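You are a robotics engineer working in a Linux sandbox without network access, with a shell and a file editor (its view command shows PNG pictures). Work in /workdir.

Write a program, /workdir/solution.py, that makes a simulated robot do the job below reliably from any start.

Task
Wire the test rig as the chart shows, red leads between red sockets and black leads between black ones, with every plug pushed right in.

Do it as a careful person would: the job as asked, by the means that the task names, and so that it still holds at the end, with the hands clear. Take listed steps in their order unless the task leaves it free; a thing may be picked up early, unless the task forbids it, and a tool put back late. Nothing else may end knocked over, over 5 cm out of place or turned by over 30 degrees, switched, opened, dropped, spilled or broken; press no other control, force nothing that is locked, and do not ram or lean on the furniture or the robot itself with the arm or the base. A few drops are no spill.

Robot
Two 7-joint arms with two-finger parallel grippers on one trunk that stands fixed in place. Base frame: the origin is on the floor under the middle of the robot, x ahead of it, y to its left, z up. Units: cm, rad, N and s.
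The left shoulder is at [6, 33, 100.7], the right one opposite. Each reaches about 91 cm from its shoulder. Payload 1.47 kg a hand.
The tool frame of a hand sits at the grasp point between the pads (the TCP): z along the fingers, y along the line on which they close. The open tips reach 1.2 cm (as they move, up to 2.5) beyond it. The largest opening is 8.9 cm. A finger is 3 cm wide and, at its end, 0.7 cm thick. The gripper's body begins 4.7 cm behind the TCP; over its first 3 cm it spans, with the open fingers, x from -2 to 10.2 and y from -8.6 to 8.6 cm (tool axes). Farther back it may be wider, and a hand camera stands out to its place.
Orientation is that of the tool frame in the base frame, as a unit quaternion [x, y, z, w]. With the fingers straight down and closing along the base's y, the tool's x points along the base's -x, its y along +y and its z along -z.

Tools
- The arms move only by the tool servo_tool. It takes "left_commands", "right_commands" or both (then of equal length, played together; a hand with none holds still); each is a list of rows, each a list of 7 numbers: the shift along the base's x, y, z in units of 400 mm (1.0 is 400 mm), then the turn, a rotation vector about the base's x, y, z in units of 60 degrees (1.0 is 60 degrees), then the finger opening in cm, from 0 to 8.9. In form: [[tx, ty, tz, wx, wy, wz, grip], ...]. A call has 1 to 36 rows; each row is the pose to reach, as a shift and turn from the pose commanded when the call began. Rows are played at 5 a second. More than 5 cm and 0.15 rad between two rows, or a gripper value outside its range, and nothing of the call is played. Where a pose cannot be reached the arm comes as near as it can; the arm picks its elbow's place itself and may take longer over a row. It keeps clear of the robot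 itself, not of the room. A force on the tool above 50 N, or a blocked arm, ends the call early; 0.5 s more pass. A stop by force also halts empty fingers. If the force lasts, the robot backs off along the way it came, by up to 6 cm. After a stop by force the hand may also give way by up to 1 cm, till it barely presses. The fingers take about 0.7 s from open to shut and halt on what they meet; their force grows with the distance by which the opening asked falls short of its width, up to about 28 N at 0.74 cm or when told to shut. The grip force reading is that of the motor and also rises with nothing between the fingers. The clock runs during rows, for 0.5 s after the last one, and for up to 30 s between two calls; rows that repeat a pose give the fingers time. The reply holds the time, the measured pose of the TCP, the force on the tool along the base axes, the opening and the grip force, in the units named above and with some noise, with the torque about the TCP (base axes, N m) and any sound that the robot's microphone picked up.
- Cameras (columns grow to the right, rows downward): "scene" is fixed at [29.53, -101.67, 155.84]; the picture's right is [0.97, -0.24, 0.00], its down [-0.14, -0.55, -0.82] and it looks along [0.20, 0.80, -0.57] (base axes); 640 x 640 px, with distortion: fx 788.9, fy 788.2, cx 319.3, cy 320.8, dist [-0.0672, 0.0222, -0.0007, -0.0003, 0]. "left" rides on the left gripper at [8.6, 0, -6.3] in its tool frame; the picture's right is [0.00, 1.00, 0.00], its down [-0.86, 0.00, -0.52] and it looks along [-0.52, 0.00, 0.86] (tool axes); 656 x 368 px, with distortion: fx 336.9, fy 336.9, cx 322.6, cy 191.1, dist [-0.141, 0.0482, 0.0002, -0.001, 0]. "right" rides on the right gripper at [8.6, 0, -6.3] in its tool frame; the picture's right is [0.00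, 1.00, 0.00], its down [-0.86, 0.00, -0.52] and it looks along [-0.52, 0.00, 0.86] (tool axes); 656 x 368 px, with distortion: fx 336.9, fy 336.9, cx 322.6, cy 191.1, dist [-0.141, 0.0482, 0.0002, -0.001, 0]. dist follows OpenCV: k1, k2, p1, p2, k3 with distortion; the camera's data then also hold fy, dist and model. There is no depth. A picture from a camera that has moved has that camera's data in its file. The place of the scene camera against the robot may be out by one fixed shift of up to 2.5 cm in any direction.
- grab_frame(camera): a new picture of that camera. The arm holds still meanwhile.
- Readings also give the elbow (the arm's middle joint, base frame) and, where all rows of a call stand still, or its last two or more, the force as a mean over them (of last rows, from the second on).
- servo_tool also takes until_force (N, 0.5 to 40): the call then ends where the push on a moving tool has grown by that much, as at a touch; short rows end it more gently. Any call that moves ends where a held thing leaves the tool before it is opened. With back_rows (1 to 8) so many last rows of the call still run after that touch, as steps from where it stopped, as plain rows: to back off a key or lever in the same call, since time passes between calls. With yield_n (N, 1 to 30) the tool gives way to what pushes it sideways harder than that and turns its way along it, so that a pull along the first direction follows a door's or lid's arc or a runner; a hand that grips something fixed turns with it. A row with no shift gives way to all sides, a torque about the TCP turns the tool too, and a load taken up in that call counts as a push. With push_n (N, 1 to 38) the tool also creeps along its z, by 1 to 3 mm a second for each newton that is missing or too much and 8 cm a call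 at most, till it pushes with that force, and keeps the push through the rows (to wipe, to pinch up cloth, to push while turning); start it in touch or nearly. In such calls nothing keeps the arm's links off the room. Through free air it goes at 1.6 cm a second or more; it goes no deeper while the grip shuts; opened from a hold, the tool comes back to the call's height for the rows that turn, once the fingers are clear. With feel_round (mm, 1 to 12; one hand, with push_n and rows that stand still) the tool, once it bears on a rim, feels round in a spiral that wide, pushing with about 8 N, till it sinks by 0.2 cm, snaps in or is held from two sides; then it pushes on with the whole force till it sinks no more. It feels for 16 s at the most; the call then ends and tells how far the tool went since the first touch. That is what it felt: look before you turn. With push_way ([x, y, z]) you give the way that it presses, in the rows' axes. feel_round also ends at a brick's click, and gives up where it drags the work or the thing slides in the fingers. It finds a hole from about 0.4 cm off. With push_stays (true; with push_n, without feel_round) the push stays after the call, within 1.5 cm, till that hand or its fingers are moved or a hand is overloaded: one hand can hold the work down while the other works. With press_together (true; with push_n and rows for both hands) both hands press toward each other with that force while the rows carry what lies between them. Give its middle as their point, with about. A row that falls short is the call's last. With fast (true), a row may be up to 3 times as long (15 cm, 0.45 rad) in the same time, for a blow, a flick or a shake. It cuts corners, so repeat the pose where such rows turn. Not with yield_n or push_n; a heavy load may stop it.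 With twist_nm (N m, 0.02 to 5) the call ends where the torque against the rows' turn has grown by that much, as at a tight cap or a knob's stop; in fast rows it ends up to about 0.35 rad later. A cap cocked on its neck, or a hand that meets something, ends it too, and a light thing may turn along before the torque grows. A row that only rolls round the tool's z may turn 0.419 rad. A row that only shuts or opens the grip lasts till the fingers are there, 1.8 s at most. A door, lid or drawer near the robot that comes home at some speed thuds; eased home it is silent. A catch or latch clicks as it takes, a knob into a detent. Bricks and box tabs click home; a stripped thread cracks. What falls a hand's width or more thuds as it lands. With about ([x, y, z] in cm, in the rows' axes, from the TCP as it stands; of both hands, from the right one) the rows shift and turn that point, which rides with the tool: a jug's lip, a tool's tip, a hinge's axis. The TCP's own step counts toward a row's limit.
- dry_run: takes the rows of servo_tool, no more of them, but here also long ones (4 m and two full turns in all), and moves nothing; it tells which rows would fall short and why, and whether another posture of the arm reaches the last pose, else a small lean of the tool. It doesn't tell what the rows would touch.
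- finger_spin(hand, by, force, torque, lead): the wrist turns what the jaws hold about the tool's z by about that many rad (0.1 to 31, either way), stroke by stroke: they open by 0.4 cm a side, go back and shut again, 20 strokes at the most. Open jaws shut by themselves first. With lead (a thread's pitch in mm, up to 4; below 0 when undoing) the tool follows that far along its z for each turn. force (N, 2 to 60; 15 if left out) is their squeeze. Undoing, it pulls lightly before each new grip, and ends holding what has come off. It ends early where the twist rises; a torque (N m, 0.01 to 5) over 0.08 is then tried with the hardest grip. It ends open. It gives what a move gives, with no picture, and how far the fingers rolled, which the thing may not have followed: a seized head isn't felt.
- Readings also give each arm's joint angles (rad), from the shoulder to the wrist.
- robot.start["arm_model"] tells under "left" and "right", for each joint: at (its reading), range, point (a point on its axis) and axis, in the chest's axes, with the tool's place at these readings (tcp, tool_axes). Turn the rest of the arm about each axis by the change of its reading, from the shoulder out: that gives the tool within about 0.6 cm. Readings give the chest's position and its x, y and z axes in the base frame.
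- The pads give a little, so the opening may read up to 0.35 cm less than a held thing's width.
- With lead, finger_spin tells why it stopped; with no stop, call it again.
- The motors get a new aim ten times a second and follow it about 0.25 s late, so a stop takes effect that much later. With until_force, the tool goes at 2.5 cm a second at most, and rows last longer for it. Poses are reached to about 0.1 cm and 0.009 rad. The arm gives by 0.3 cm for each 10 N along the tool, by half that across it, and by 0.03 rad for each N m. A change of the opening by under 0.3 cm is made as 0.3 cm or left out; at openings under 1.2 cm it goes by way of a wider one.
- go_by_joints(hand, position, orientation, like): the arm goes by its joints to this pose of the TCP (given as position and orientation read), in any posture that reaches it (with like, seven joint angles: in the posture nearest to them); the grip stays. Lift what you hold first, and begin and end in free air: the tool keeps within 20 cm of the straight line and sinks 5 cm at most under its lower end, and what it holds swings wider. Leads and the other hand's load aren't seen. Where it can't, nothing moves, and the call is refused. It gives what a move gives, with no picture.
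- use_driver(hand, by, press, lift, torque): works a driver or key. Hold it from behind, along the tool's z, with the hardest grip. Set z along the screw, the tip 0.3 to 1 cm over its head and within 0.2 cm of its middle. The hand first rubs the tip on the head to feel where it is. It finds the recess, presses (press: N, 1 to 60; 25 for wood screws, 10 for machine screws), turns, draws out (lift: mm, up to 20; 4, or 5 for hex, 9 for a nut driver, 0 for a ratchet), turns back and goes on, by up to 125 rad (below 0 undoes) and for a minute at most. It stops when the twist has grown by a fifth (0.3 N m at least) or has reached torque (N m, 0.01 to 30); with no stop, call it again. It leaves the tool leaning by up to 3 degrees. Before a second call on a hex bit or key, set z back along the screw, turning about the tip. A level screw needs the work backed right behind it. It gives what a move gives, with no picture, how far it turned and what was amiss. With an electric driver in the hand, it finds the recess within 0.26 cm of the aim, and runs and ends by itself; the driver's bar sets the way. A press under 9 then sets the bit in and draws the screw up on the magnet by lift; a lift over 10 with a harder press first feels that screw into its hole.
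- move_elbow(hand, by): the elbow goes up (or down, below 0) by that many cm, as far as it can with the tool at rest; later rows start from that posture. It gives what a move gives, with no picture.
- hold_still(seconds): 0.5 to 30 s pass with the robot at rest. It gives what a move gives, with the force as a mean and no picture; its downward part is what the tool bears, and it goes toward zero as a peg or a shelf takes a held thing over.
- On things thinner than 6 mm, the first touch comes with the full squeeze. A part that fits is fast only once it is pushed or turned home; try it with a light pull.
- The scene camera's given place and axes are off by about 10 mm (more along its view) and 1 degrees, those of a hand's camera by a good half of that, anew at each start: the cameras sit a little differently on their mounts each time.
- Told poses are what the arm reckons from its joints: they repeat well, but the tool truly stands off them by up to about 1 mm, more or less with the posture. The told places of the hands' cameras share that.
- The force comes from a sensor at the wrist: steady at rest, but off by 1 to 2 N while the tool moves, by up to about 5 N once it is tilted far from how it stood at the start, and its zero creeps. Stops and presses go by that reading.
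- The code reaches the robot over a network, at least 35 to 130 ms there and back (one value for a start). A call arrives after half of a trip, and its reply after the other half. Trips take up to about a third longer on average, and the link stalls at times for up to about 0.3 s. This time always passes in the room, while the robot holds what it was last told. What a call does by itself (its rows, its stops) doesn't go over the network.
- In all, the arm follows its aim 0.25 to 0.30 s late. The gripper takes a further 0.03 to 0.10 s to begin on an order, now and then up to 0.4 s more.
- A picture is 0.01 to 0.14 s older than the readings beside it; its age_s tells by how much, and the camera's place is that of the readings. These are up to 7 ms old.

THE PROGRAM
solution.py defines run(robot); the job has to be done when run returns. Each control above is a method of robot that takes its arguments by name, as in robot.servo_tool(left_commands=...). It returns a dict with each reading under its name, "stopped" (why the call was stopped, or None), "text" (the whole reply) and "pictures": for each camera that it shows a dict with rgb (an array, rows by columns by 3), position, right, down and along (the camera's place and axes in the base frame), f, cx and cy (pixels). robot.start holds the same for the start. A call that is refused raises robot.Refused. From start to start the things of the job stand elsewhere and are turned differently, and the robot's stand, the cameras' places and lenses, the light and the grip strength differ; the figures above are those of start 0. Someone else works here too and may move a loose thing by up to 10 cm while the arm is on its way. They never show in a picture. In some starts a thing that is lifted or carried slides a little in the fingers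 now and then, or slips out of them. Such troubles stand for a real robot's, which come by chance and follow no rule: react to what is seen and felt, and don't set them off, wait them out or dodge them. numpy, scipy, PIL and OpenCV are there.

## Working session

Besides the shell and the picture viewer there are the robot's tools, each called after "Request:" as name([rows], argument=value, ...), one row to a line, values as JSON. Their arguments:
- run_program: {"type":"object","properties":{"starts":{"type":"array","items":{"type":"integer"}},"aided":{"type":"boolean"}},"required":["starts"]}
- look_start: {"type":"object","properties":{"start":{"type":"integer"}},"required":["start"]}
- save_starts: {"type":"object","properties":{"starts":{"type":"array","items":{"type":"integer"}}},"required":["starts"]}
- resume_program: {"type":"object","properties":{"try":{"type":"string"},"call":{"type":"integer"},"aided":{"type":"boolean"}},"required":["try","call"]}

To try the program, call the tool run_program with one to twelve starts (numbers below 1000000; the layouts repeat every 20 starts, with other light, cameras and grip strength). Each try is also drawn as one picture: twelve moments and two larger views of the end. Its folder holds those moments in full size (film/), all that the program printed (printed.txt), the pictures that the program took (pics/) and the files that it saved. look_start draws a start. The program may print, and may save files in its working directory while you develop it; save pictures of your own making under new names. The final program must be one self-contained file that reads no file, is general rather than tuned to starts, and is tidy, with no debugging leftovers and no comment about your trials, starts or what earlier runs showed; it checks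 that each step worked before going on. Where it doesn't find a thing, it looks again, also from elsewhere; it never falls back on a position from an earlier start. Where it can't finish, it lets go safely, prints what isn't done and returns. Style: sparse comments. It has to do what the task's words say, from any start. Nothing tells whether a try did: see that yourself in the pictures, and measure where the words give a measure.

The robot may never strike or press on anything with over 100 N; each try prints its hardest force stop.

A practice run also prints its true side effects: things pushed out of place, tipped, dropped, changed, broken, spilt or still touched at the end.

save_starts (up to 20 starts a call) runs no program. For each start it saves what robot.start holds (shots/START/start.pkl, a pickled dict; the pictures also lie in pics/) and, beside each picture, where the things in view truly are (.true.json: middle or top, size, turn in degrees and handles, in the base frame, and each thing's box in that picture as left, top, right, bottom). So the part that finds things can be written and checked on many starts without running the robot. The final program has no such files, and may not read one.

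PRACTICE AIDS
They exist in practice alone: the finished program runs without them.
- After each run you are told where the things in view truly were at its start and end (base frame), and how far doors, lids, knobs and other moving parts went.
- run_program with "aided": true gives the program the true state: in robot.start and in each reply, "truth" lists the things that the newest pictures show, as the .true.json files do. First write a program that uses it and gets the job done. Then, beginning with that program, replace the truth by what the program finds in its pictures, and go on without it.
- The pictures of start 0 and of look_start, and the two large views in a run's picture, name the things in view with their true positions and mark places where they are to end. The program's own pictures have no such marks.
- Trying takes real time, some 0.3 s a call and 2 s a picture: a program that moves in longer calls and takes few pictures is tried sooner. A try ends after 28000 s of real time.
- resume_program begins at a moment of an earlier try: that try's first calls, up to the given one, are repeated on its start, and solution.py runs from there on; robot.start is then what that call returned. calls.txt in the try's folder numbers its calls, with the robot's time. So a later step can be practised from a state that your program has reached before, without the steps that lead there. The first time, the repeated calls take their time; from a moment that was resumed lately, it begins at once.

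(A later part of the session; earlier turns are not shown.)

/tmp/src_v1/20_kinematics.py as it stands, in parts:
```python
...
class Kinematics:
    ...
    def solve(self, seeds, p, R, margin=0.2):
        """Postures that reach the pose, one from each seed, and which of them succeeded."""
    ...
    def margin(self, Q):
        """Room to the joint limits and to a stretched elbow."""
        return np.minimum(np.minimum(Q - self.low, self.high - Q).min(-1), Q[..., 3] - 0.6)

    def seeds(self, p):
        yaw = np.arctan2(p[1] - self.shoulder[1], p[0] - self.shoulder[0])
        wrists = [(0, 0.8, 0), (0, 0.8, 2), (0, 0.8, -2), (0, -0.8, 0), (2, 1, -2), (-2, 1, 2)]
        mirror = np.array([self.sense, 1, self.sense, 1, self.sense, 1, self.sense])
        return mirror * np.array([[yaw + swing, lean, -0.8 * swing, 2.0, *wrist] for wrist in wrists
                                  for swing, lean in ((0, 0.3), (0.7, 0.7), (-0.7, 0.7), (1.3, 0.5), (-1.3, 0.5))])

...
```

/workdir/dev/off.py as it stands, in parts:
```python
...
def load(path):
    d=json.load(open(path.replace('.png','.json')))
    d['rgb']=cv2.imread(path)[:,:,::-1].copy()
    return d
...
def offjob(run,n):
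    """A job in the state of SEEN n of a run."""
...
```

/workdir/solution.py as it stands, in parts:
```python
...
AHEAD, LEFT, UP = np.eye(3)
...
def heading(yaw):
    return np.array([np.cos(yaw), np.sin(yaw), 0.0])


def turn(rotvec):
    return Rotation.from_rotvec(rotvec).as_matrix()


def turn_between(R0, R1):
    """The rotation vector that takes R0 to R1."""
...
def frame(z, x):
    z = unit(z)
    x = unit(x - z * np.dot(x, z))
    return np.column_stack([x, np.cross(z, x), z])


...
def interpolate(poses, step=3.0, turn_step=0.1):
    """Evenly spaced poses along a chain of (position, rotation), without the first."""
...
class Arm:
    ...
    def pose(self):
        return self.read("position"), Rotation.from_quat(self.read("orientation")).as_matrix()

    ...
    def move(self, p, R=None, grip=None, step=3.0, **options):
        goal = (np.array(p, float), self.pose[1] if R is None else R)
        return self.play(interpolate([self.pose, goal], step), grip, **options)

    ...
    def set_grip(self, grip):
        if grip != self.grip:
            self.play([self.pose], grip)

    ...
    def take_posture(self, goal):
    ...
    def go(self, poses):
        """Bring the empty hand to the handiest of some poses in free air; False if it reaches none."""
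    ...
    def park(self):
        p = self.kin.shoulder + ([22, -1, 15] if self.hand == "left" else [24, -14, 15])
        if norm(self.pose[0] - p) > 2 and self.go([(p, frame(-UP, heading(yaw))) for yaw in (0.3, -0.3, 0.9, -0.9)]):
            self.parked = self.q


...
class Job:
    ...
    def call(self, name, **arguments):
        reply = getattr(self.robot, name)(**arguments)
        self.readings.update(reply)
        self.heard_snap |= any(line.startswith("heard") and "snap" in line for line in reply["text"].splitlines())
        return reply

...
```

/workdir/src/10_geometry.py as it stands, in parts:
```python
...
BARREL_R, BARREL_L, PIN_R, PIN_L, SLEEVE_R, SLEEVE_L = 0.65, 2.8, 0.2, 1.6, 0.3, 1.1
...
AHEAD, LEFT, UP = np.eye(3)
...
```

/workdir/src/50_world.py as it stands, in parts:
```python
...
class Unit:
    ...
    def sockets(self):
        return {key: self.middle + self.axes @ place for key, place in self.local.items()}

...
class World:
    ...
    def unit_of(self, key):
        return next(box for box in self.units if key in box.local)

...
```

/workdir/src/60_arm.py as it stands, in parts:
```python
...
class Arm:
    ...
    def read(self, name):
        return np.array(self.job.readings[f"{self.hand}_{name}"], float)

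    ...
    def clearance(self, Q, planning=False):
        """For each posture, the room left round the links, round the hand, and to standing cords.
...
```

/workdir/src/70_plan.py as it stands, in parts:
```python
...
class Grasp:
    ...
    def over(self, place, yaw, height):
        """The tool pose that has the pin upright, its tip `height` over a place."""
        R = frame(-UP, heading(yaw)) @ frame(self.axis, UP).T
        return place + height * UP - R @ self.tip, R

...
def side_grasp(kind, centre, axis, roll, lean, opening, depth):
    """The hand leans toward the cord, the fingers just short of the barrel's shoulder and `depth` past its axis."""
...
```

```bash
cd /workdir
cat > /tmp/t3.py <<'E'
exec(open('/workdir/dev/off.py').read())
job,st=offjob('runs/013_start7',16); w=job.world
print(job.left.kin.low,job.left.kin.high); print({k:v for k,v in w.sockets.items() if k[0] in('OUT','IN','LOW')},w.wall,[b.yaw for b in w.units])
print(job.left.kin.points-job.left.kin.shoulder, job.left.kin.at, job.left.kin.tcp)
for key in [('OUT','red'),('OUT','black'),('IN','red'),('IN','black')]:
  for lean in (0.18,0.4):
    g=side_grasp('barrel',np.array([30,30,74.65]),LEFT,0,lean,3,0.57)
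    for arm in (job.left,job.right):
        s=''
        for off in np.arange(-1.5,1.6,0.25):
            yaw=w.unit_of(key).yaw+off
            p,R=g.over(w.sockets[key],yaw,-PIN_L)
            Q,ok=arm.kin.solve(arm.kin.seeds(p),p,R,0.05)
            Q=Q[ok]
            if not len(Q): s+='     -     '; continue
            l,h,c=arm.clearance(Q,True); m=arm.kin.margin(Q)
            i=np.argmax(np.minimum(m*8,l))
            s+=' %4.1f/%4.1f%s'%(m[i],l[i],'*' if h[i]<0 else ' ')
        print(key,lean,arm.hand[0],s)
E
python3 /tmp/t3.py; grep -B3 -A1 -E '^  #(329|330|361|362|868|869) ' runs/013_start7/log.txt | grep -E '^  #' | cut -c1-170 | sed "s/{'until_force': 5.0}//"
```

```text
[-3.05 -2.02 -3.05 -0.05 -3.05 -1.66 -3.05] [3.05 2.06 3.05 3.16 3.05 3.11 3.05]
{('OUT', 'red'): array([48.06, 29.62, 80.37]), ('OUT', 'black'): array([48.49, 26.25, 80.37]), ('IN', 'red'): array([44.19, 16.76, 79.83]), ('IN', 'black'): array([44.21, 13.36, 79.83]), ('LOW', 'red'): array([44.26,  7.76, 79.83]), ('LOW', 'black'): array([44.28,  4.36, 79.83])} 48.621798902960336 [np.float64(0.12829998560191086), np.float64(0.007460746673711167), np.float64(-0.17786622906773233)]
[[  0.     0.     0.  ]
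 [  0.     0.     0.  ]
 [-13.11   2.89  26.04]
 [ -8.57   1.81  28.45]
 [ 25.58  -6.2   30.11]
 [ 25.58  -6.2   30.11]
 [ 32.97  -7.93  20.4 ]] [ 0.22 -0.48  0.01  2.22  0.01  1.4  -2.91] [ 38.94  25.05 106.13]
('OUT', 'red') 0.18 l   0.2/-11.4*  0.2/-9.3*  0.2/-5.7   0.2/-1.1   0.2/ 3.7   0.0/ 1.8   0.3/ 0.3   0.1/ 2.6   0.2/ 4.6   0.4/ 3.4*  0.3/ 1.3*  0.2/-2.5*  0.2/ 0.5*
('OUT', 'red') 0.18 r      -          -          -          -          -       0.4/ 6.3   0.8/ 6.3   0.7/ 6.3   0.4/ 6.3   0.3/ 2.9*  0.2/ 1.3*  0.0/-2.5*  0.6/ 0.5*
('OUT', 'red') 0.4 l   0.4/-10.0*  0.3/-8.0   0.3/-4.6   0.2/-0.0   0.2/ 5.2   0.1/-10.2   0.2/ 2.0   0.4/ 3.8   0.6/ 5.3   0.7/ 4.8   0.7/ 4.1   0.6/ 2.1   0.5/ 3.6 
('OUT', 'red') 0.4 r      -          -          -          -          -       0.4/ 7.0   0.8/ 8.2   0.9/10.9   0.7/ 5.5   0.9/ 5.5   0.6/ 4.1   0.6/ 2.1   0.7/ 3.6 
('OUT', 'black') 0.18 l   0.2/-8.0*  0.2/-5.9*  0.2/-2.3   0.3/ 2.5   0.2/ 4.4   0.1/ 2.5   0.1/ 1.9   0.2/ 4.5   0.2/ 2.6*  0.4/ 3.5*  0.2/ 0.6*  0.4/-2.5*  0.3/ 0.9*
('OUT', 'black') 0.18 r      -          -          -          -      -0.1/ 4.8   0.6/ 6.3   0.7/ 6.3   0.6/ 6.3   0.3/ 6.3*  0.2/ 3.2*  0.2/ 0.6*  0.0/-2.5*  0.6/ 0.9*
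('OUT', 'black') 0.4 l   0.4/-6.6   0.3/-4.6   0.3/-1.2   0.2/ 2.7   0.2/ 6.5   0.1/ 4.9   0.3/ 2.8   0.4/ 5.1   0.7/ 5.8   0.5/ 6.5   0.8/ 3.3   0.4/ 2.1   0.5/ 3.9 
('OUT', 'black') 0.4 r      -          -          -          -       0.2/ 4.9   0.7/ 7.8   0.9/ 9.9   0.8/10.9   1.0/ 5.2   0.8/ 5.3   0.6/ 3.3   0.5/ 2.1   0.7/ 3.9 
('IN', 'red') 0.18 l   0.2/ 1.0*  0.2/ 2.4   0.2/ 5.3   0.2/ 3.3   0.0/-14.8   0.1/ 3.4   0.2/ 3.5   0.2/ 5.7   0.2/ 5.7   0.3/ 5.7*  0.5/ 5.7*  0.4/ 2.1*  0.2/-2.6*
('IN', 'red') 0.18 r      -          -          -      -0.1/ 5.0   0.6/ 5.6   0.6/ 5.7   0.6/ 5.7   0.6/ 5.7   0.4/ 5.7   0.2/ 2.7*  0.1/ 0.9*  0.3/ 2.1*  0.3/-2.6*
('IN', 'red') 0.4 l   0.3/ 2.5   0.3/ 3.7   0.2/ 5.1   0.2/ 5.2   0.1/ 4.3   0.1/ 1.2   0.3/ 2.2   0.5/ 4.6   0.8/ 4.8   0.6/ 5.3   0.7/ 5.7*  0.6/ 4.2*  0.4/ 1.6*
('IN', 'red') 0.4 r      -          -          -       0.3/ 3.3   0.7/ 6.8   0.7/ 7.3   0.7/10.3   0.7/10.3   0.7/ 5.0   0.6/ 5.1   0.6/ 4.7*  0.9/ 4.2*  0.7/ 1.6*
('IN', 'black') 0.18 l   0.2/ 1.1*  0.2/ 4.2   0.3/ 5.7   0.2/ 4.3   0.0/ 1.7   0.1/ 4.7   0.3/ 5.7   0.2/ 5.7   0.2/ 5.7   0.4/ 5.7*  0.5/ 5.7*  0.5/ 2.4*  0.6/-0.8*
('IN', 'black') 0.18 r      -          -          -       0.4/ 3.9   0.6/ 5.7   0.6/ 5.7   0.6/ 5.7   0.6/ 5.7   0.4/ 5.7   0.1/ 3.2*  0.1/ 0.5*  0.4/ 2.4*  0.1/-0.8*
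('IN', 'black') 0.4 l   0.3/ 3.7   0.3/ 7.1   0.3/ 8.1   0.1/ 2.6   0.1/-2.2   0.3/ 2.7   0.4/ 4.5   0.6/ 4.9   0.7/ 4.5   0.6/ 4.5*  0.7/ 5.0*  0.7/ 4.2*  0.3/ 2.0*
('IN', 'black') 0.4 r      -          -          -       0.6/ 4.9   0.7/ 7.9   0.6/ 9.3   0.7/10.3   0.7/10.3   0.6/ 5.2   0.6/ 4.6*  0.6/ 4.6*  0.8/ 4.2*  0.4/ 2.0*
  #326 servo right n3  t794.4 real1309 p[36.38, 0.38, 80.05] F[0.9, -0.4, 0.0] w1.16 q[ 0.89  0.13 -0.06  2.54 -0.01  0.22  2.4 ]   
  #327 servo right n5  t797.8 real1317 p[36.38, 0.41, 86.81] F[0.8, -0.4, -0.4] w1.16 q[ 0.89 -0.05 -0.05  2.5  -0.03  0.44  2.4 ]   
  #328 servo right n6  t800.8 real1325 p[34.1, 5.72, 86.91] F[1.0, -0.2, -0.3] w1.16 q[ 1.02  0.13  0.08  2.24 -0.67  0.81  2.81]   
  #329 servo right n6  t803.4 real1333 p[32.02, 9.81, 86.72] F[1.4, 0.4, -0.6] w1.16 q[ 1.2   0.35  0.14  2.01 -0.92  1.17  2.81]   
  #330 servo right n5  t804.3 real1335 p[32.22, 9.75, 86.85] F[1.4, 0.4, -0.5] w1.16 q[ 1.2   0.35  0.14  2.   -0.92  1.18  2.8 ]   
  #358 servo right n2  t859.5 real1404 p[32.66, 7.23, 79.85] F[0.5, -0.4, 0.2] w1.19 q[0.45 0.3  0.49 2.28 0.02 0.5  2.08]   
  #359 servo right n5  t863.0 real1411 p[32.67, 7.24, 86.83] F[0.7, -0.4, 0.0] w1.19 q[0.41 0.14 0.53 2.24 0.13 0.7  2.02]   
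  #360 servo right n6  t865.0 real1415 p[32.24, 9.04, 86.76] F[1.1, -0.2, -0.4] w1.19 q[ 0.67  0.23  0.48  2.1  -0.57  0.9   2.46]   
  #361 servo right n6  t866.9 real1418 p[31.64, 10.71, 86.89] F[1.6, 0.4, -0.6] w1.19 q[ 0.92  0.39  0.45  1.97 -0.96  1.23  2.6 ]   
  #362 servo right n5  t867.8 real1419 p[31.63, 10.71, 86.89] F[1.5, 0.4, -0.5] w1.19 q[ 0.92  0.39  0.45  1.97 -0.96  1.23  2.6 ]   
  #865 servo right n3  t2222.3 real2851 p[24.76, 33.48, 79.83] F[0.7, -0.6, -0.7] w1.29 q[ 1.13  0.85  0.2   1.34 -0.07  0.81  2.62]   
  #866 servo right n5  t2225.8 real2854 p[24.79, 33.53, 86.81] F[0.7, -0.5, -0.8] w1.29 q[ 1.13  0.76  0.21  1.29 -0.06  0.95  2.62]   
  #867 servo right n7  t2230.1 real2859 p[27.96, 25.06, 86.87] F[0.7, -0.2, -1.2] w1.29 q[ 1.28  0.61  0.06  1.51 -0.45  1.07  2.53]   
  #868 servo right n7  t2234.0 real2864 p[30.69, 17.91, 86.85] F[1.2, 0.4, -1.1] w1.29 q[ 1.41  0.48 -0.04  1.81 -0.85  1.09  2.54]   
  #869 servo right n5  t2234.9 real2865 p[30.69, 17.92, 86.85] F[1.2, 0.3, -1.2] w1.29 q[ 1.41  0.48 -0.04  1.8  -0.85  1.09  2.54]   
```

```bash
cd /workdir; grep -E "^PLAN" runs/013_start7/log.txt | sed -n '9,13p' | sed 's/retreat.*open//'; grep -E '^  #(45[0-9]|46[0-2]) ' runs/013_start7/log.txt | cut -c1-170 | sed "s/{'until_force': 5.0}//"; python3 - <<'E'
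import pickle
d=pickle.load(open('/workdir/runs/013_start7/seen12.pkl','rb')); print(d['q'],d['parked'])
E
sed -n 360,363p runs/013_start7/calls.txt | cut -c1-300
```

```text
PLAN LOW r[37.28  1.26 74.79][-0.01  1.   -0.05]0.95 right cost 3.48 grasp 1.51 barrel  2.4 yaw -0.24 swing 0
PLAN LOW r[32.32  8.06 74.81][-0.38  0.93 -0.03]0.94 right cost 1.80 grasp 0.02 barrel  3.0 yaw -0.24 swing 0
PLAN LOW r[32.64  8.9  74.69][-0.4   0.92 -0.02]0.94 right cost 3.19 grasp 0.96 barrel  3.0 yaw -0.24 swing 0
PLAN LOW r[32.46  8.78 74.74][-0.42  0.91 -0.03]0.95 right cost 5.00 grasp 2.11 barrel  3.0 yaw -0.24 swing 0
PLAN LOW r[32.54  8.79 74.79][-0.42  0.91 -0.05]0.93 right cost 5.38 grasp 2.11 barrel  3.0 yaw -0.24 swing 0
  #450 servo right n3 {'until_force': 4} t1050.0 real1622 p[32.27, 7.93, 80.37] F[0.6, -0.1, -0.2] w2.96 q[ 0.59  0.26  0.38  2.32 -0.07  0.42  2.15]   
  #451 look right 499_right.png
  #452 servo right n7 {'until_force': 3} t1053.4 real1625 p[32.75, 7.91, 76.92] F[0.8, -0.3, 0.2] w2.96 q[ 0.58  0.36  0.37  2.33 -0.05  0.3   2.1 ]  stopped in row 7 (ri
  #453 servo right n1  t1054.2 real1625 p[32.73, 7.89, 77.0] F[0.6, -0.3, -0.3] w2.96 q[ 0.58  0.35  0.37  2.33 -0.05  0.3   2.09]   
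  #454 servo right n1  t1055.5 real1626 p[32.74, 7.9, 77.0] F[0.6, -0.3, -0.4] w1.22 q[ 0.58  0.35  0.37  2.33 -0.05  0.3   2.09]   
  #455 servo right n3  t1057.3 real1629 p[32.46, 7.75, 79.99] F[0.7, -0.2, -0.5] w1.22 q[0.55 0.27 0.41 2.35 0.01 0.38 2.06]   
  #456 servo right n5  t1060.7 real1635 p[32.48, 7.8, 86.85] F[0.6, -0.1, -0.6] w1.22 q[0.51 0.1  0.46 2.3  0.11 0.58 2.  ]   
  #457 servo right n6  t1062.8 real1638 p[32.06, 9.35, 86.84] F[0.9, 0.1, -1.1] w1.22 q[ 0.74  0.2   0.41  2.15 -0.61  0.83  2.47]   
  #458 servo right n6  t1064.6 real1642 p[31.68, 10.76, 86.78] F[1.2, 0.5, -1.2] w1.22 q[ 0.97  0.36  0.4   2.01 -1.    1.19  2.62]   
  #459 servo right n8  t1069.6 real1649 p[42.04, 8.25, 88.27] F[1.7, 1.9, -0.5] w1.22 q[ 1.09  0.54  0.22  2.04 -1.57  1.49  2.56]   
  #460 servo right n2  t1070.9 real1651 p[42.07, 8.35, 86.75] F[1.7, 2.0, -0.5] w1.22 q[ 1.1   0.58  0.21  2.02 -1.58  1.49  2.58]   
  #461 look right 510_right.png
  #462 servo right n19 {'until_force': 4} t1074.8 real1658 p[42.02, 8.3, 83.21] F[1.8, 1.9, 0.6] w1.22 q[ 1.11  0.67  0.2   1.98 -1.59  1.5   2.63]  stopped in row 14 (ri
{'left': array([-0.731, -0.897,  0.347,  2.115,  0.286,  1.88 , -0.119]), 'right': array([ 0.752, -0.845,  0.611,  2.67 , -0.305,  1.129,  1.792])} {'left': array([-0.738, -0.901,  0.349,  2.117,  0.288,  1.88 , -0.124]), 'right': array([ 1.438, -1.326, -0.534,  1.904, -0.777,  2.361,  0.981])}
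360 865.0 s servo_tool
361 866.9 s servo_tool
362 867.8 s servo_tool
363 869.4 s servo_tool
```

```bash
cd /workdir; cat > dev/e5.py <<'E'

def dev(*a): pass
np.set_printoptions(precision=2, suppress=True, linewidth=200)
def run(robot):
    job = Job(robot); w = job.world; w.row = 44.2; w.wall = 48.6
    L, A = job.left, job.right
    def goto(arm, q):
        print('goto', arm.hand, arm.take_posture(np.array(q)), arm.q)
    for arm in (L, A): arm.move(np.r_[arm.pose[0][:2], 108])
    goto(L, [-0.738, -0.901, 0.349, 2.117, 0.288, 1.88, -0.124])
    A.set_grip(1.2)
    goto(A, [0.92, 0.39, 0.45, 1.97, -0.96, 1.23, 2.6])
    g = side_grasp('barrel', np.array([30, 30, 74.65]), LEFT, 0, 0.18, 3, 0.57)
    hover, R = g.hover(np.array([44.26, 7.76, 79.83]), -0.24)
    def rows(arm, poses):
        p0, R0 = arm.pose
        return [[*map(float, np.r_[(p - p0) / 40, turn_between(R0, R) / (np.pi / 3)]), arm.grip] for p, R in poses]
    def short(t): return ' | '.join(l for l in t.splitlines() if not l.startswith(('left_', 'right_', 'chest')))[:700]
    half = interpolate([A.pose, (hover + 1.5 * UP, R)], 40, 0.6)
    print(len(half), A.pose[0], hover)
    r = robot.dry_run(right_commands=rows(A, interpolate([A.pose, half[0]], 1.5))); print('DRY', list(r), short(r['text']))
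    r = job.call('servo_tool', right_commands=rows(A, interpolate([A.pose, half[0]], 1.5)), until_force=5); print('SERVO', r['stopped'], short(r['text']), A.pose[0], A.q)
    r = robot.dry_run(right_commands=rows(A, interpolate([A.pose, half[-1]], 1.5))); print('DRY', short(r['text']))
    r = job.call('servo_tool', right_commands=rows(A, interpolate([A.pose, half[-1]], 1.5)), until_force=5); print('SERVO', r['stopped'], short(r['text']), A.pose[0], A.q)
    # how near may the right arm come to the left zone?
    goto(A, [1.13, 0.6, 0.21, 1.29, -0.06, 0.95, 2.62])
    for y in (17, 26, 30):
        for yaw in (0, 0.3, 0.6):
            hover, R = g.hover(np.array([47, y, 80.3]), yaw)
            r = robot.dry_run(right_commands=rows(A, interpolate([A.pose, (hover - 11 * heading(yaw), turn(0.4 * turn_between(R, A.pose[1])) @ R), (hover, R)], 5, 0.15))); print('DRY R', y, yaw, short(r['text']))
E
cat src/*.py dev/e5.py > solution.py
```

```text
(no output)
```

Request:
run_program(starts=[7], aided=true)

```text
start 7: the program ran to its end; ended at 21 s after 21 calls; force stops 0; side effects: none; picture: runs/014_start7/film.png
truly, at the start (base frame, cm): red test lead middle [31.5, 26.2, 74.3]; red banana plug middle [25.5, 37.3, 74.6], turned 152.0 degrees; red banana plug middle [29.4, 38.7, 74.6], turned -162.0 degrees; black test lead middle [37.9, 25.2, 74.3]; black banana plug middle [34.0, 37.0, 74.6], turned 52.0 degrees; black banana plug middle [38.0, 38.0, 74.6], turned -168.0 degrees; red test lead middle [35.6, -0.3, 74.3]; red banana plug middle [34.2, 12.2, 74.6], turned 122.0 degrees; red banana plug middle [38.4, 12.0, 74.6], turned 175.0 degrees; black test lead middle [22.6, -9.8, 74.3]; black banana plug middle [24.8, 2.7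, 74.6], turned -20.0 degrees; black banana plug middle [28.7, 1.3, 74.6], turned -19.0 degrees; red test lead middle [29.8, -31.7, 74.3]; red banana plug middle [25.9, -19.9, 74.6], turned 79.0 degrees; red banana plug middle [30.0, -18.9, 74.6], turned 151.0 degrees; black test lead middle [36.4, -32.6, 74.3]
truly, at the end (base frame, cm): red test lead middle [31.5, 26.2, 74.3]; red banana plug middle [25.5, 37.3, 74.6], turned 152.0 degrees; red banana plug middle [29.4, 38.7, 74.6], turned -162.0 degrees; black test lead middle [37.9, 25.2, 74.3]; black banana plug middle [34.0, 37.0, 74.6], turned 52.0 degrees; black banana plug middle [38.0, 38.0, 74.6], turned -168.0 degrees; red test lead middle [35.6, -0.3, 74.3]; red banana plug middle [34.2, 12.2, 74.6], turned 122.0 degrees; red banana plug middle [38.4, 12.0, 74.6], turned 175.0 degrees; black test lead middle [22.6, -9.8, 74.3]; black banana plug middle [24.8, 2.7, 74.6], turned -20.0 degrees; black banana plug middle [28.7, 1.3, 74.6], turned -19.0 degrees; red test lead middle [29.8, -31.7, 74.3]; red banana plug middle [25.9, -19.9, 74.6], turned 79.0 degrees; red banana plug middle [30.0, -18.9, 74.6], turned 151.0 degrees; black test lead middle [36.4, -32.6, 74.3]
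goto left True [-0.74 -0.91  0.35  2.12  0.29  1.88 -0.13]
goto right False [ 0.87  0.06  0.15  1.98 -0.51  1.32  0.07]
4 [38.26 -0.87 97.74] [42.22  8.26 86.76]
DRY ['stopped', 'text', 'every row is in reach', 'truth', 'pictures'] every row is in reach
SERVO None time: 13.1 | right joints allow a turn about the tool's z of: [2.443, -3.665] [39.22  1.41 95.37] [ 0.88  0.    0.17  2.18 -0.74  1.03  0.62]
DRY every row is in reach
SERVO None time: 18.0 | right joints allow a turn about the tool's z of: [0.349, -5.585] [42.24  8.23 88.27] [ 1.17  0.54  0.13  2.03 -1.55  1.45  2.56]
goto right False [ 1.24  0.5   0.04  1.59 -0.8   0.97  2.56]
DRY R 17 0 right hand would fall short: row 2, 3, 4, 5, 6, 7, 8 (row 2: the arm would meet the other arm; short by 0.7 cm and 0.035 rad; another posture of the arm reaches the last pose)
DRY R 17 0.3 right hand would fall short: row 3, 4, 5, 6, 7, 8, 9, 10 (row 3: the arm would meet the other arm; short by 1.7 cm and 0.087 rad; another posture of the arm reaches the last pose)
DRY R 17 0.6 every row is in reach
DRY R 26 0 right hand would fall short: row 2, 3, 4, 5, 6, 7, 8 (row 2: the arm would meet the other arm; short by 0.3 cm and 0.035 rad; another posture of the arm reaches the last pose)
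DRY R 26 0.3 right hand would fall short: row 3, 4, 5, 6, 7, 8, 9, 10 (row 3: the arm would meet the other arm; short by 1.4 cm and 0.14 rad; another posture of the arm reaches the last pose)
DRY R 26 0.6 right hand would fall short: row 3, 4, 5, 6, 7, 8, 9, 10 (row 3: the arm would meet the other arm; short by 1.2 cm and 0.122 rad; another posture of the arm reaches the last pose)
DRY R 30 0 right hand would fall short: row 2, 3, 4, 5, 6, 7, 8 (row 2: the arm would meet the other arm; short by 0.4 cm and 0.035 rad; another posture of the arm reaches the last pose)
DRY R 30 0.3 right hand would fall short: row 3, 4, 5, 6, 7, 8, 9, 10 (row 3: the arm would meet the other arm; short by 1.2 cm and 0.14 rad; another posture of the arm reaches the last pose)
DRY R 30 0.6 right hand would fall short: row 3, 4, 5, 6, 7, 8, 9, 10 (row 3: the arm would meet the other arm; short by 1.2 cm and 0.157 rad; another posture of the arm reaches the last pose)
```

```bash
cd /workdir; cat > dev/e5.py <<'E'

import pickle
def dev(*a): pass
np.set_printoptions(precision=2, suppress=True, linewidth=200)
def run(robot):
    job = Job(robot); w = job.world; w.row = 44.2; w.wall = 48.6
    L, A = job.left, job.right
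    rng = np.random.default_rng(0); out = []
    def rows(arm, poses):
        p0, R0 = arm.pose
        return [[*map(float, np.r_[(p - p0) / 40, turn_between(R0, R) / (np.pi / 3)]), arm.grip] for p, R in poses]
    def probe(arm, n, ys):
        for i in range(n):
            yaw, pitch = rng.uniform(-1.0, 1.2), rng.choice([0.18, 0.4, 0.8])
            R = frame(np.cos(pitch) * heading(yaw) - np.sin(pitch) * UP, UP)
            p = np.array([rng.uniform(28, 48), rng.uniform(*ys), rng.uniform(82, 92)])
            poses = interpolate([arm.pose, (p, R)], 1.5, 0.06)[:36]
            r = robot.dry_run(**{arm.hand + '_commands': rows(arm, poses)})
            out.append(dict(hand=arm.hand, q=arm.q, other=arm.other.q, poses=poses, text=r['text']))
    for arm in (L, A): arm.move(np.r_[arm.pose[0][:2], 108])
    L.park(); A.set_grip(1.2); L.set_grip(1.2)
    for p, yaw in (((34, 2, 92), -1.57), ((30, 12, 92), -1.0), ((32, -20, 92), -1.57)):
        print(A.go([(np.array(p, float), frame(-UP, heading(yaw)))]), A.q)
        probe(A, 40, (p[1] - 15, p[1] + 22))
    A.park()
    for p, yaw in (((34, 30, 92), -1.57), ((30, 10, 92), -1.57), ((32, -15, 92), -1.57)):
        print(L.go([(np.array(p, float), frame(-UP, heading(yaw)))]), L.q)
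        probe(L, 40, (p[1] - 22, p[1] + 8))
    pickle.dump(out, open('dry.pkl', 'wb'))
E
cat src/*.py dev/e5.py > solution.py
```

```text
(no output)
```

Request:
run_program(starts=[7])

```text
start 7: the program ran to its end; ended at 51 s after 253 calls; force stops 0; side effects: none; picture: runs/015_start7/film.png
truly, at the start (base frame, cm): red test lead middle [31.5, 26.2, 74.3]; red banana plug middle [25.5, 37.3, 74.6], turned 152.0 degrees; red banana plug middle [29.4, 38.7, 74.6], turned -162.0 degrees; black test lead middle [37.9, 25.2, 74.3]; black banana plug middle [34.0, 37.0, 74.6], turned 52.0 degrees; black banana plug middle [38.0, 38.0, 74.6], turned -168.0 degrees; red test lead middle [35.6, -0.3, 74.3]; red banana plug middle [34.2, 12.2, 74.6], turned 122.0 degrees; red banana plug middle [38.4, 12.0, 74.6], turned 175.0 degrees; black test lead middle [22.6, -9.8, 74.3]; black banana plug middle [24.8, 2.7, 74.6], turned -20.0 degrees; black banana plug middle [28.7, 1.3, 74.6], turned -19.0 degrees; red test lead middle [29.8, -31.7, 74.3]; red banana plug middle [25.9, -19.9, 74.6], turned 79.0 degrees; red banana plug middle [30.0, -18.9, 74.6], turned 151.0 degrees; black test lead middle [36.4, -32.6, 74.3]
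truly, at the end (base frame, cm): red test lead middle [31.5, 26.2, 74.3]; red banana plug middle [29.4, 38.7, 74.6], turned -162.0 degrees; black test lead middle [37.9, 25.2, 74.3]; black banana plug middle [34.0, 37.0, 74.6], turned 52.0 degrees; black banana plug middle [38.0, 38.0, 74.6], turned -168.0 degrees; red test lead middle [35.6, -0.3, 74.3]; red banana plug middle [34.2, 12.2, 74.6], turned 122.0 degrees; red banana plug middle [38.4, 12.0, 74.6], turned 175.0 degrees; black test lead middle [22.6, -9.8, 74.3]; black banana plug middle [24.8, 2.7, 74.6], turned -20.0 degrees; black banana plug middle [28.7, 1.3, 74.6], turned -19.0 degrees; red test lead middle [29.8, -31.7, 74.3]; red banana plug middle [25.9, -19.9, 74.6], turned 79.0 degrees; red banana plug middle [30.0, -18.9, 74.6], turned 151.0 degrees; black test lead middle [36.4, -32.6, 74.3]; black banana plug middle [33.3, -20.4, 74.6], turned 179.0 degrees
True [ 0.86 -0.02  0.03  2.2  -0.    0.96  2.46]
True [ 0.94  0.18  0.15  1.96 -0.03  1.    2.11]
True [ 0.6  -0.59 -0.14  2.71 -0.09  1.02  2.1 ]
True [-0.14 -0.64  0.24  2.73  0.16  1.05 -1.6 ]
True [ 0.06 -0.52  0.66  2.57  0.36  1.03 -1.11]
True [ 0.26  0.46  0.95  1.79 -0.42  1.11 -0.21]
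```

```bash
cd /workdir && ls && wc -l src/*.py dev/*.py && cat dev/build.sh && cat src/10_geometry.py src/20_kinematics.py
```

```text
__pycache__
dev
pics
runs
shots
solution.py
src
start0
v
    88 src/10_geometry.py
   100 src/20_kinematics.py
    85 src/30_camera.py
   100 src/40_sockets.py
   169 src/50_world.py
   202 src/55_leads.py
   214 src/57_pairing.py
   203 src/60_arm.py
   317 src/70_plan.py
   416 src/80_job.py
    40 dev/base.py
    78 dev/devwrap.py
    25 dev/e1.py
     4 dev/e2.py
    81 dev/e3.py
    14 dev/e4.py
    29 dev/e5.py
    34 dev/geo.py
    41 dev/kin.py
    74 dev/off.py
    17 dev/sheet.py
    19 dev/t_held.py
    30 dev/t_pair.py
  2380 total
#!/bin/sh
cd /workdir; cat src/*.py dev/devwrap.py > solution.py; python3 -m py_compile solution.py && echo built
import itertools
from collections import namedtuple

import cv2
import numpy as np
from scipy import ndimage
from scipy.optimize import least_squares
from scipy.spatial import cKDTree
from scipy.spatial.transform import Rotation

HANDS = ("left", "right")
COLOURS = ("red", "black")
PORTS = ("OUT", "IN", "LOW", "HIGH", "WOOFER", "TWEETER")
CHART = (("OUT", "IN"), ("LOW", "WOOFER"), ("HIGH", "TWEETER"))
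PARTNER = {**dict(CHART), **{b: a for a, b in CHART}}

BARREL_R, BARREL_L, PIN_R, PIN_L, SLEEVE_R, SLEEVE_L = 0.65, 2.8, 0.2, 1.6, 0.3, 1.1
SOCKET_R, PAIR_GAP = 0.9, 3.4
FINGER_TIP, FINGER_HALF, WIDE, RELEASE = 2.52, 1.5, 8.9, 1.9

AHEAD, LEFT, UP = np.eye(3)
CAMERA_PLACE = np.array([8.6, 0.0, -6.3])
CAMERA_AXES = np.array([[0.0, -0.8557, -0.5175], [1.0, 0.0, 0.0], [0.0, -0.5175, 0.8557]])


# ---------------------------------------------------------------- geometry

def norm(v):
    return np.linalg.norm(v, axis=-1)


def unit(v):
    v = np.asarray(v, float)
    return v / np.maximum(norm(v), 1e-9)[..., None]


def heading(yaw):
    return np.array([np.cos(yaw), np.sin(yaw), 0.0])


def turn(rotvec):
    return Rotation.from_rotvec(rotvec).as_matrix()


def turn_between(R0, R1):
    """The rotation vector that takes R0 to R1."""
    M = R1 @ np.swapaxes(R0, -1, -2)
    sine = 0.5 * np.stack([M[..., 2, 1] - M[..., 1, 2], M[..., 0, 2] - M[..., 2, 0], M[..., 1, 0] - M[..., 0, 1]], -1)
    angle = np.arctan2(norm(sine), 0.5 * (np.trace(M, axis1=-2, axis2=-1) - 1))
    if np.any(angle > 3.1):
        return Rotation.from_matrix(M).as_rotvec()
    return sine / np.sinc(angle / np.pi)[..., None]


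def frame(z, x):
    z = unit(z)
    x = unit(x - z * np.dot(x, z))
    return np.column_stack([x, np.cross(z, x), z])


def across(axis):
    """Two unit vectors square to each axis."""
    helper = np.where(np.abs(axis[..., 2:]) < 0.9, UP, AHEAD)
    u = unit(np.cross(axis, helper))
    return u, np.cross(axis, u)


def box_distance(points, low, high):
    d = np.maximum(np.asarray(low) - points, points - np.asarray(high))
    return norm(np.maximum(d, 0)) + np.minimum(d.max(-1), 0)


def segment_distance(points, a, b):
    t = np.clip((points - a) @ (b - a) / max(np.dot(b - a, b - a), 1e-9), 0, 1)
    return norm(points - a - t[..., None] * (b - a))


def interpolate(poses, step=3.0, turn_step=0.1):
    """Evenly spaced poses along a chain of (position, rotation), without the first."""
    out = []
    for (p0, R0), (p1, R1) in zip(poses[:-1], poses[1:]):
        w = turn_between(R0, R1)
        n = int(max(1, np.ceil(norm(p1 - p0) / step), np.ceil(norm(w) / turn_step)))
        f = np.arange(1, n + 1)[:, None] / n
        out += zip(p0 + f * (p1 - p0), turn(f * w) @ R0)
    return out


# ---------------------------------------------------------------- arm model

# Spheres (x, y, z, radius) that wrap the hand, in the tool frame; a finger's y counts from its pad.
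BODY_BALLS = np.array(
    [[0, 0, -15, 4.2], [0, 1.6, -11, 3.4], [0, -1.6, -11, 3.4], [8.8, 0, -7.5, 2.0], [5.6, 0, -10.2, 0.9]]
    + [[0.3, y, -7, 2.5] for y in (-2.5, 0, 2.5)] + [[x, y, -5.5, 0.9] for x in (-1.3, 1.8) for y in (-4, 4)]
    + [[-4.2, y, z, 1.4] for y in (-0.6, 0.6) for z in (-8.7, -10.5)])
FINGER_BALLS = np.array(
    [[0, 4.1, -4.2, 0.9], [0, 3.5, -5.6, 0.9], [0, 0.7, -0.4, 0.7], [0, 0.7, 1.1, 0.7]]
    + [[x, y, z, 0.75] for x in (-0.6, 0.6) for y, z in ((3.0, -3.3), (2.0, -2.6), (1.05, -1.8))]
    + [[x, 0.35, z, 0.35] for x in (-1.15, 1.15) for z in (-0.7, 0.75, FINGER_TIP - 0.35)])
ARM_RADII = np.array([6.5, 6.5, 5.5, 5.5, 5.5, 5.0, 5.0, 5.0, 4.8, 4.4, 4.4, 4.4, 4.4, 4.4])
LINKS = len(ARM_RADII)


def hand_balls(opening):
    finger = FINGER_BALLS + [0, opening / 2, 0, 0]
    return np.r_[BODY_BALLS, finger, finger * [1, -1, 1, 1]]


BALL_RADII = np.r_[ARM_RADII, hand_balls(0)[:, 3]]


class Kinematics:
    def __init__(self, model, chest):
        self.at = np.array(model["at"])
        self.low, self.high = np.array(model["range"]).T
        self.points = np.array(model["point"]) + chest
        self.axes = unit(model["axis"])
        self.tcp = np.array(model["tcp"]) + chest
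        self.tool = frame(np.array(model["tool_axes"][2]), np.array(model["tool_axes"][0]))
        self.skew = np.array([np.cross(np.eye(3), a) for a in self.axes])
        self.shoulder = self.points[0]
        self.sense = np.sign(self.axes[0, 2])

    def forward(self, Q):
        Q = np.atleast_2d(Q) - self.at
        R, t = np.tile(np.eye(3), (len(Q), 1, 1)), np.zeros((len(Q), 3))
        points, axes = np.empty((len(Q), 7, 3)), np.empty((len(Q), 7, 3))
        for i, K in enumerate(self.skew):
            points[:, i], axes[:, i] = R @ self.points[i] + t, R @ self.axes[i]
            angle = Q[:, i, None, None]
            R = R @ (np.eye(3) + np.sin(angle) * K + (1 - np.cos(angle)) * (K @ K))
            t = points[:, i] - R @ self.points[i]
        return R @ self.tcp + t, R @ self.tool, points, axes

    def step(self, Q, p, R, damping=1e-5):
        """The least joint motion toward a pose, as the controller makes it, and the pose error."""
        p0, R0, points, axes = self.forward(Q)
        J = np.concatenate([np.cross(axes, p0[:, None] - points) / 50, axes], 2)
        error = np.c_[(p - p0) / 50, turn_between(R0, R)]
        normal = np.swapaxes(J, 1, 2) @ J + damping * np.eye(6)
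        return (J @ np.linalg.solve(normal, error[..., None]))[..., 0], norm(error)

    def solve(self, seeds, p, R, margin=0.2):
        """Postures that reach the pose, one from each seed, and which of them succeeded."""
        Q = np.array(seeds, float)
        for i in range(45):
            dq, error = self.step(Q, p, R, 1e-2 if i < 12 else 1e-4)
            dq *= np.minimum(1, 0.4 / np.maximum(np.abs(dq).max(1), 1e-9))[:, None]
            Q = np.clip(Q + dq, self.low + margin, self.high - margin)
        return Q, error < 1e-3

    def follow(self, Q, positions, rotations):
        """Joint paths for tool paths, indexed by step and then by candidate."""
        path, ok = [], np.ones(len(Q), bool)
        for p, R in zip(positions, rotations):
            before = Q
            for _ in range(3):
                dq, error = self.step(Q, p, R)
                Q = Q + np.clip(dq, -0.3, 0.3)
            ok &= (error < 5e-3) & (np.abs(Q - before).max(1) < 0.4)
            path.append(Q)
        return np.array(path), ok

    def margin(self, Q):
        """Room to the joint limits and to a stretched elbow."""
        return np.minimum(np.minimum(Q - self.low, self.high - Q).min(-1), Q[..., 3] - 0.6)

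    def seeds(self, p):
        yaw = np.arctan2(p[1] - self.shoulder[1], p[0] - self.shoulder[0])
        wrists = [(0, 0.8, 0), (0, 0.8, 2), (0, 0.8, -2), (0, -0.8, 0), (2, 1, -2), (-2, 1, 2)]
        mirror = np.array([self.sense, 1, self.sense, 1, self.sense, 1, self.sense])
        return mirror * np.array([[yaw + swing, lean, -0.8 * swing, 2.0, *wrist] for wrist in wrists
                                  for swing, lean in ((0, 0.3), (0.7, 0.7), (-0.7, 0.7), (1.3, 0.5), (-1.3, 0.5))])

    def balls(self, Q, opening):
        """Centres of the spheres (BALL_RADII) that wrap the arm and the hand."""
        p, R, points, axes = self.forward(Q)
        upper, elbow, wrist = points[:, 2], points[:, 3], points[:, 4]
        fore, neck = axes[:, 4] * self.sense, p - 24.7 * R[:, :, 2]
        arm = [0.5 * (upper + self.shoulder), 0.8 * upper + 0.2 * self.shoulder,
               elbow + 7.5 * axes[:, 3], elbow - 3 * axes[:, 3],
               wrist - 28 * fore + 5 * axes[:, 3], wrist - 26 * fore, wrist - 20 * fore, wrist - 14 * fore,
               wrist - 7 * fore, wrist, wrist + 4 * axes[:, 5], wrist - 4 * axes[:, 5],
               neck, neck + 5 * R[:, :, 2]]
        hand = p[:, None] + hand_balls(opening)[:, :3] @ np.swapaxes(R, 1, 2)
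        return np.concatenate([np.stack(arm, 1), hand], 1)
```

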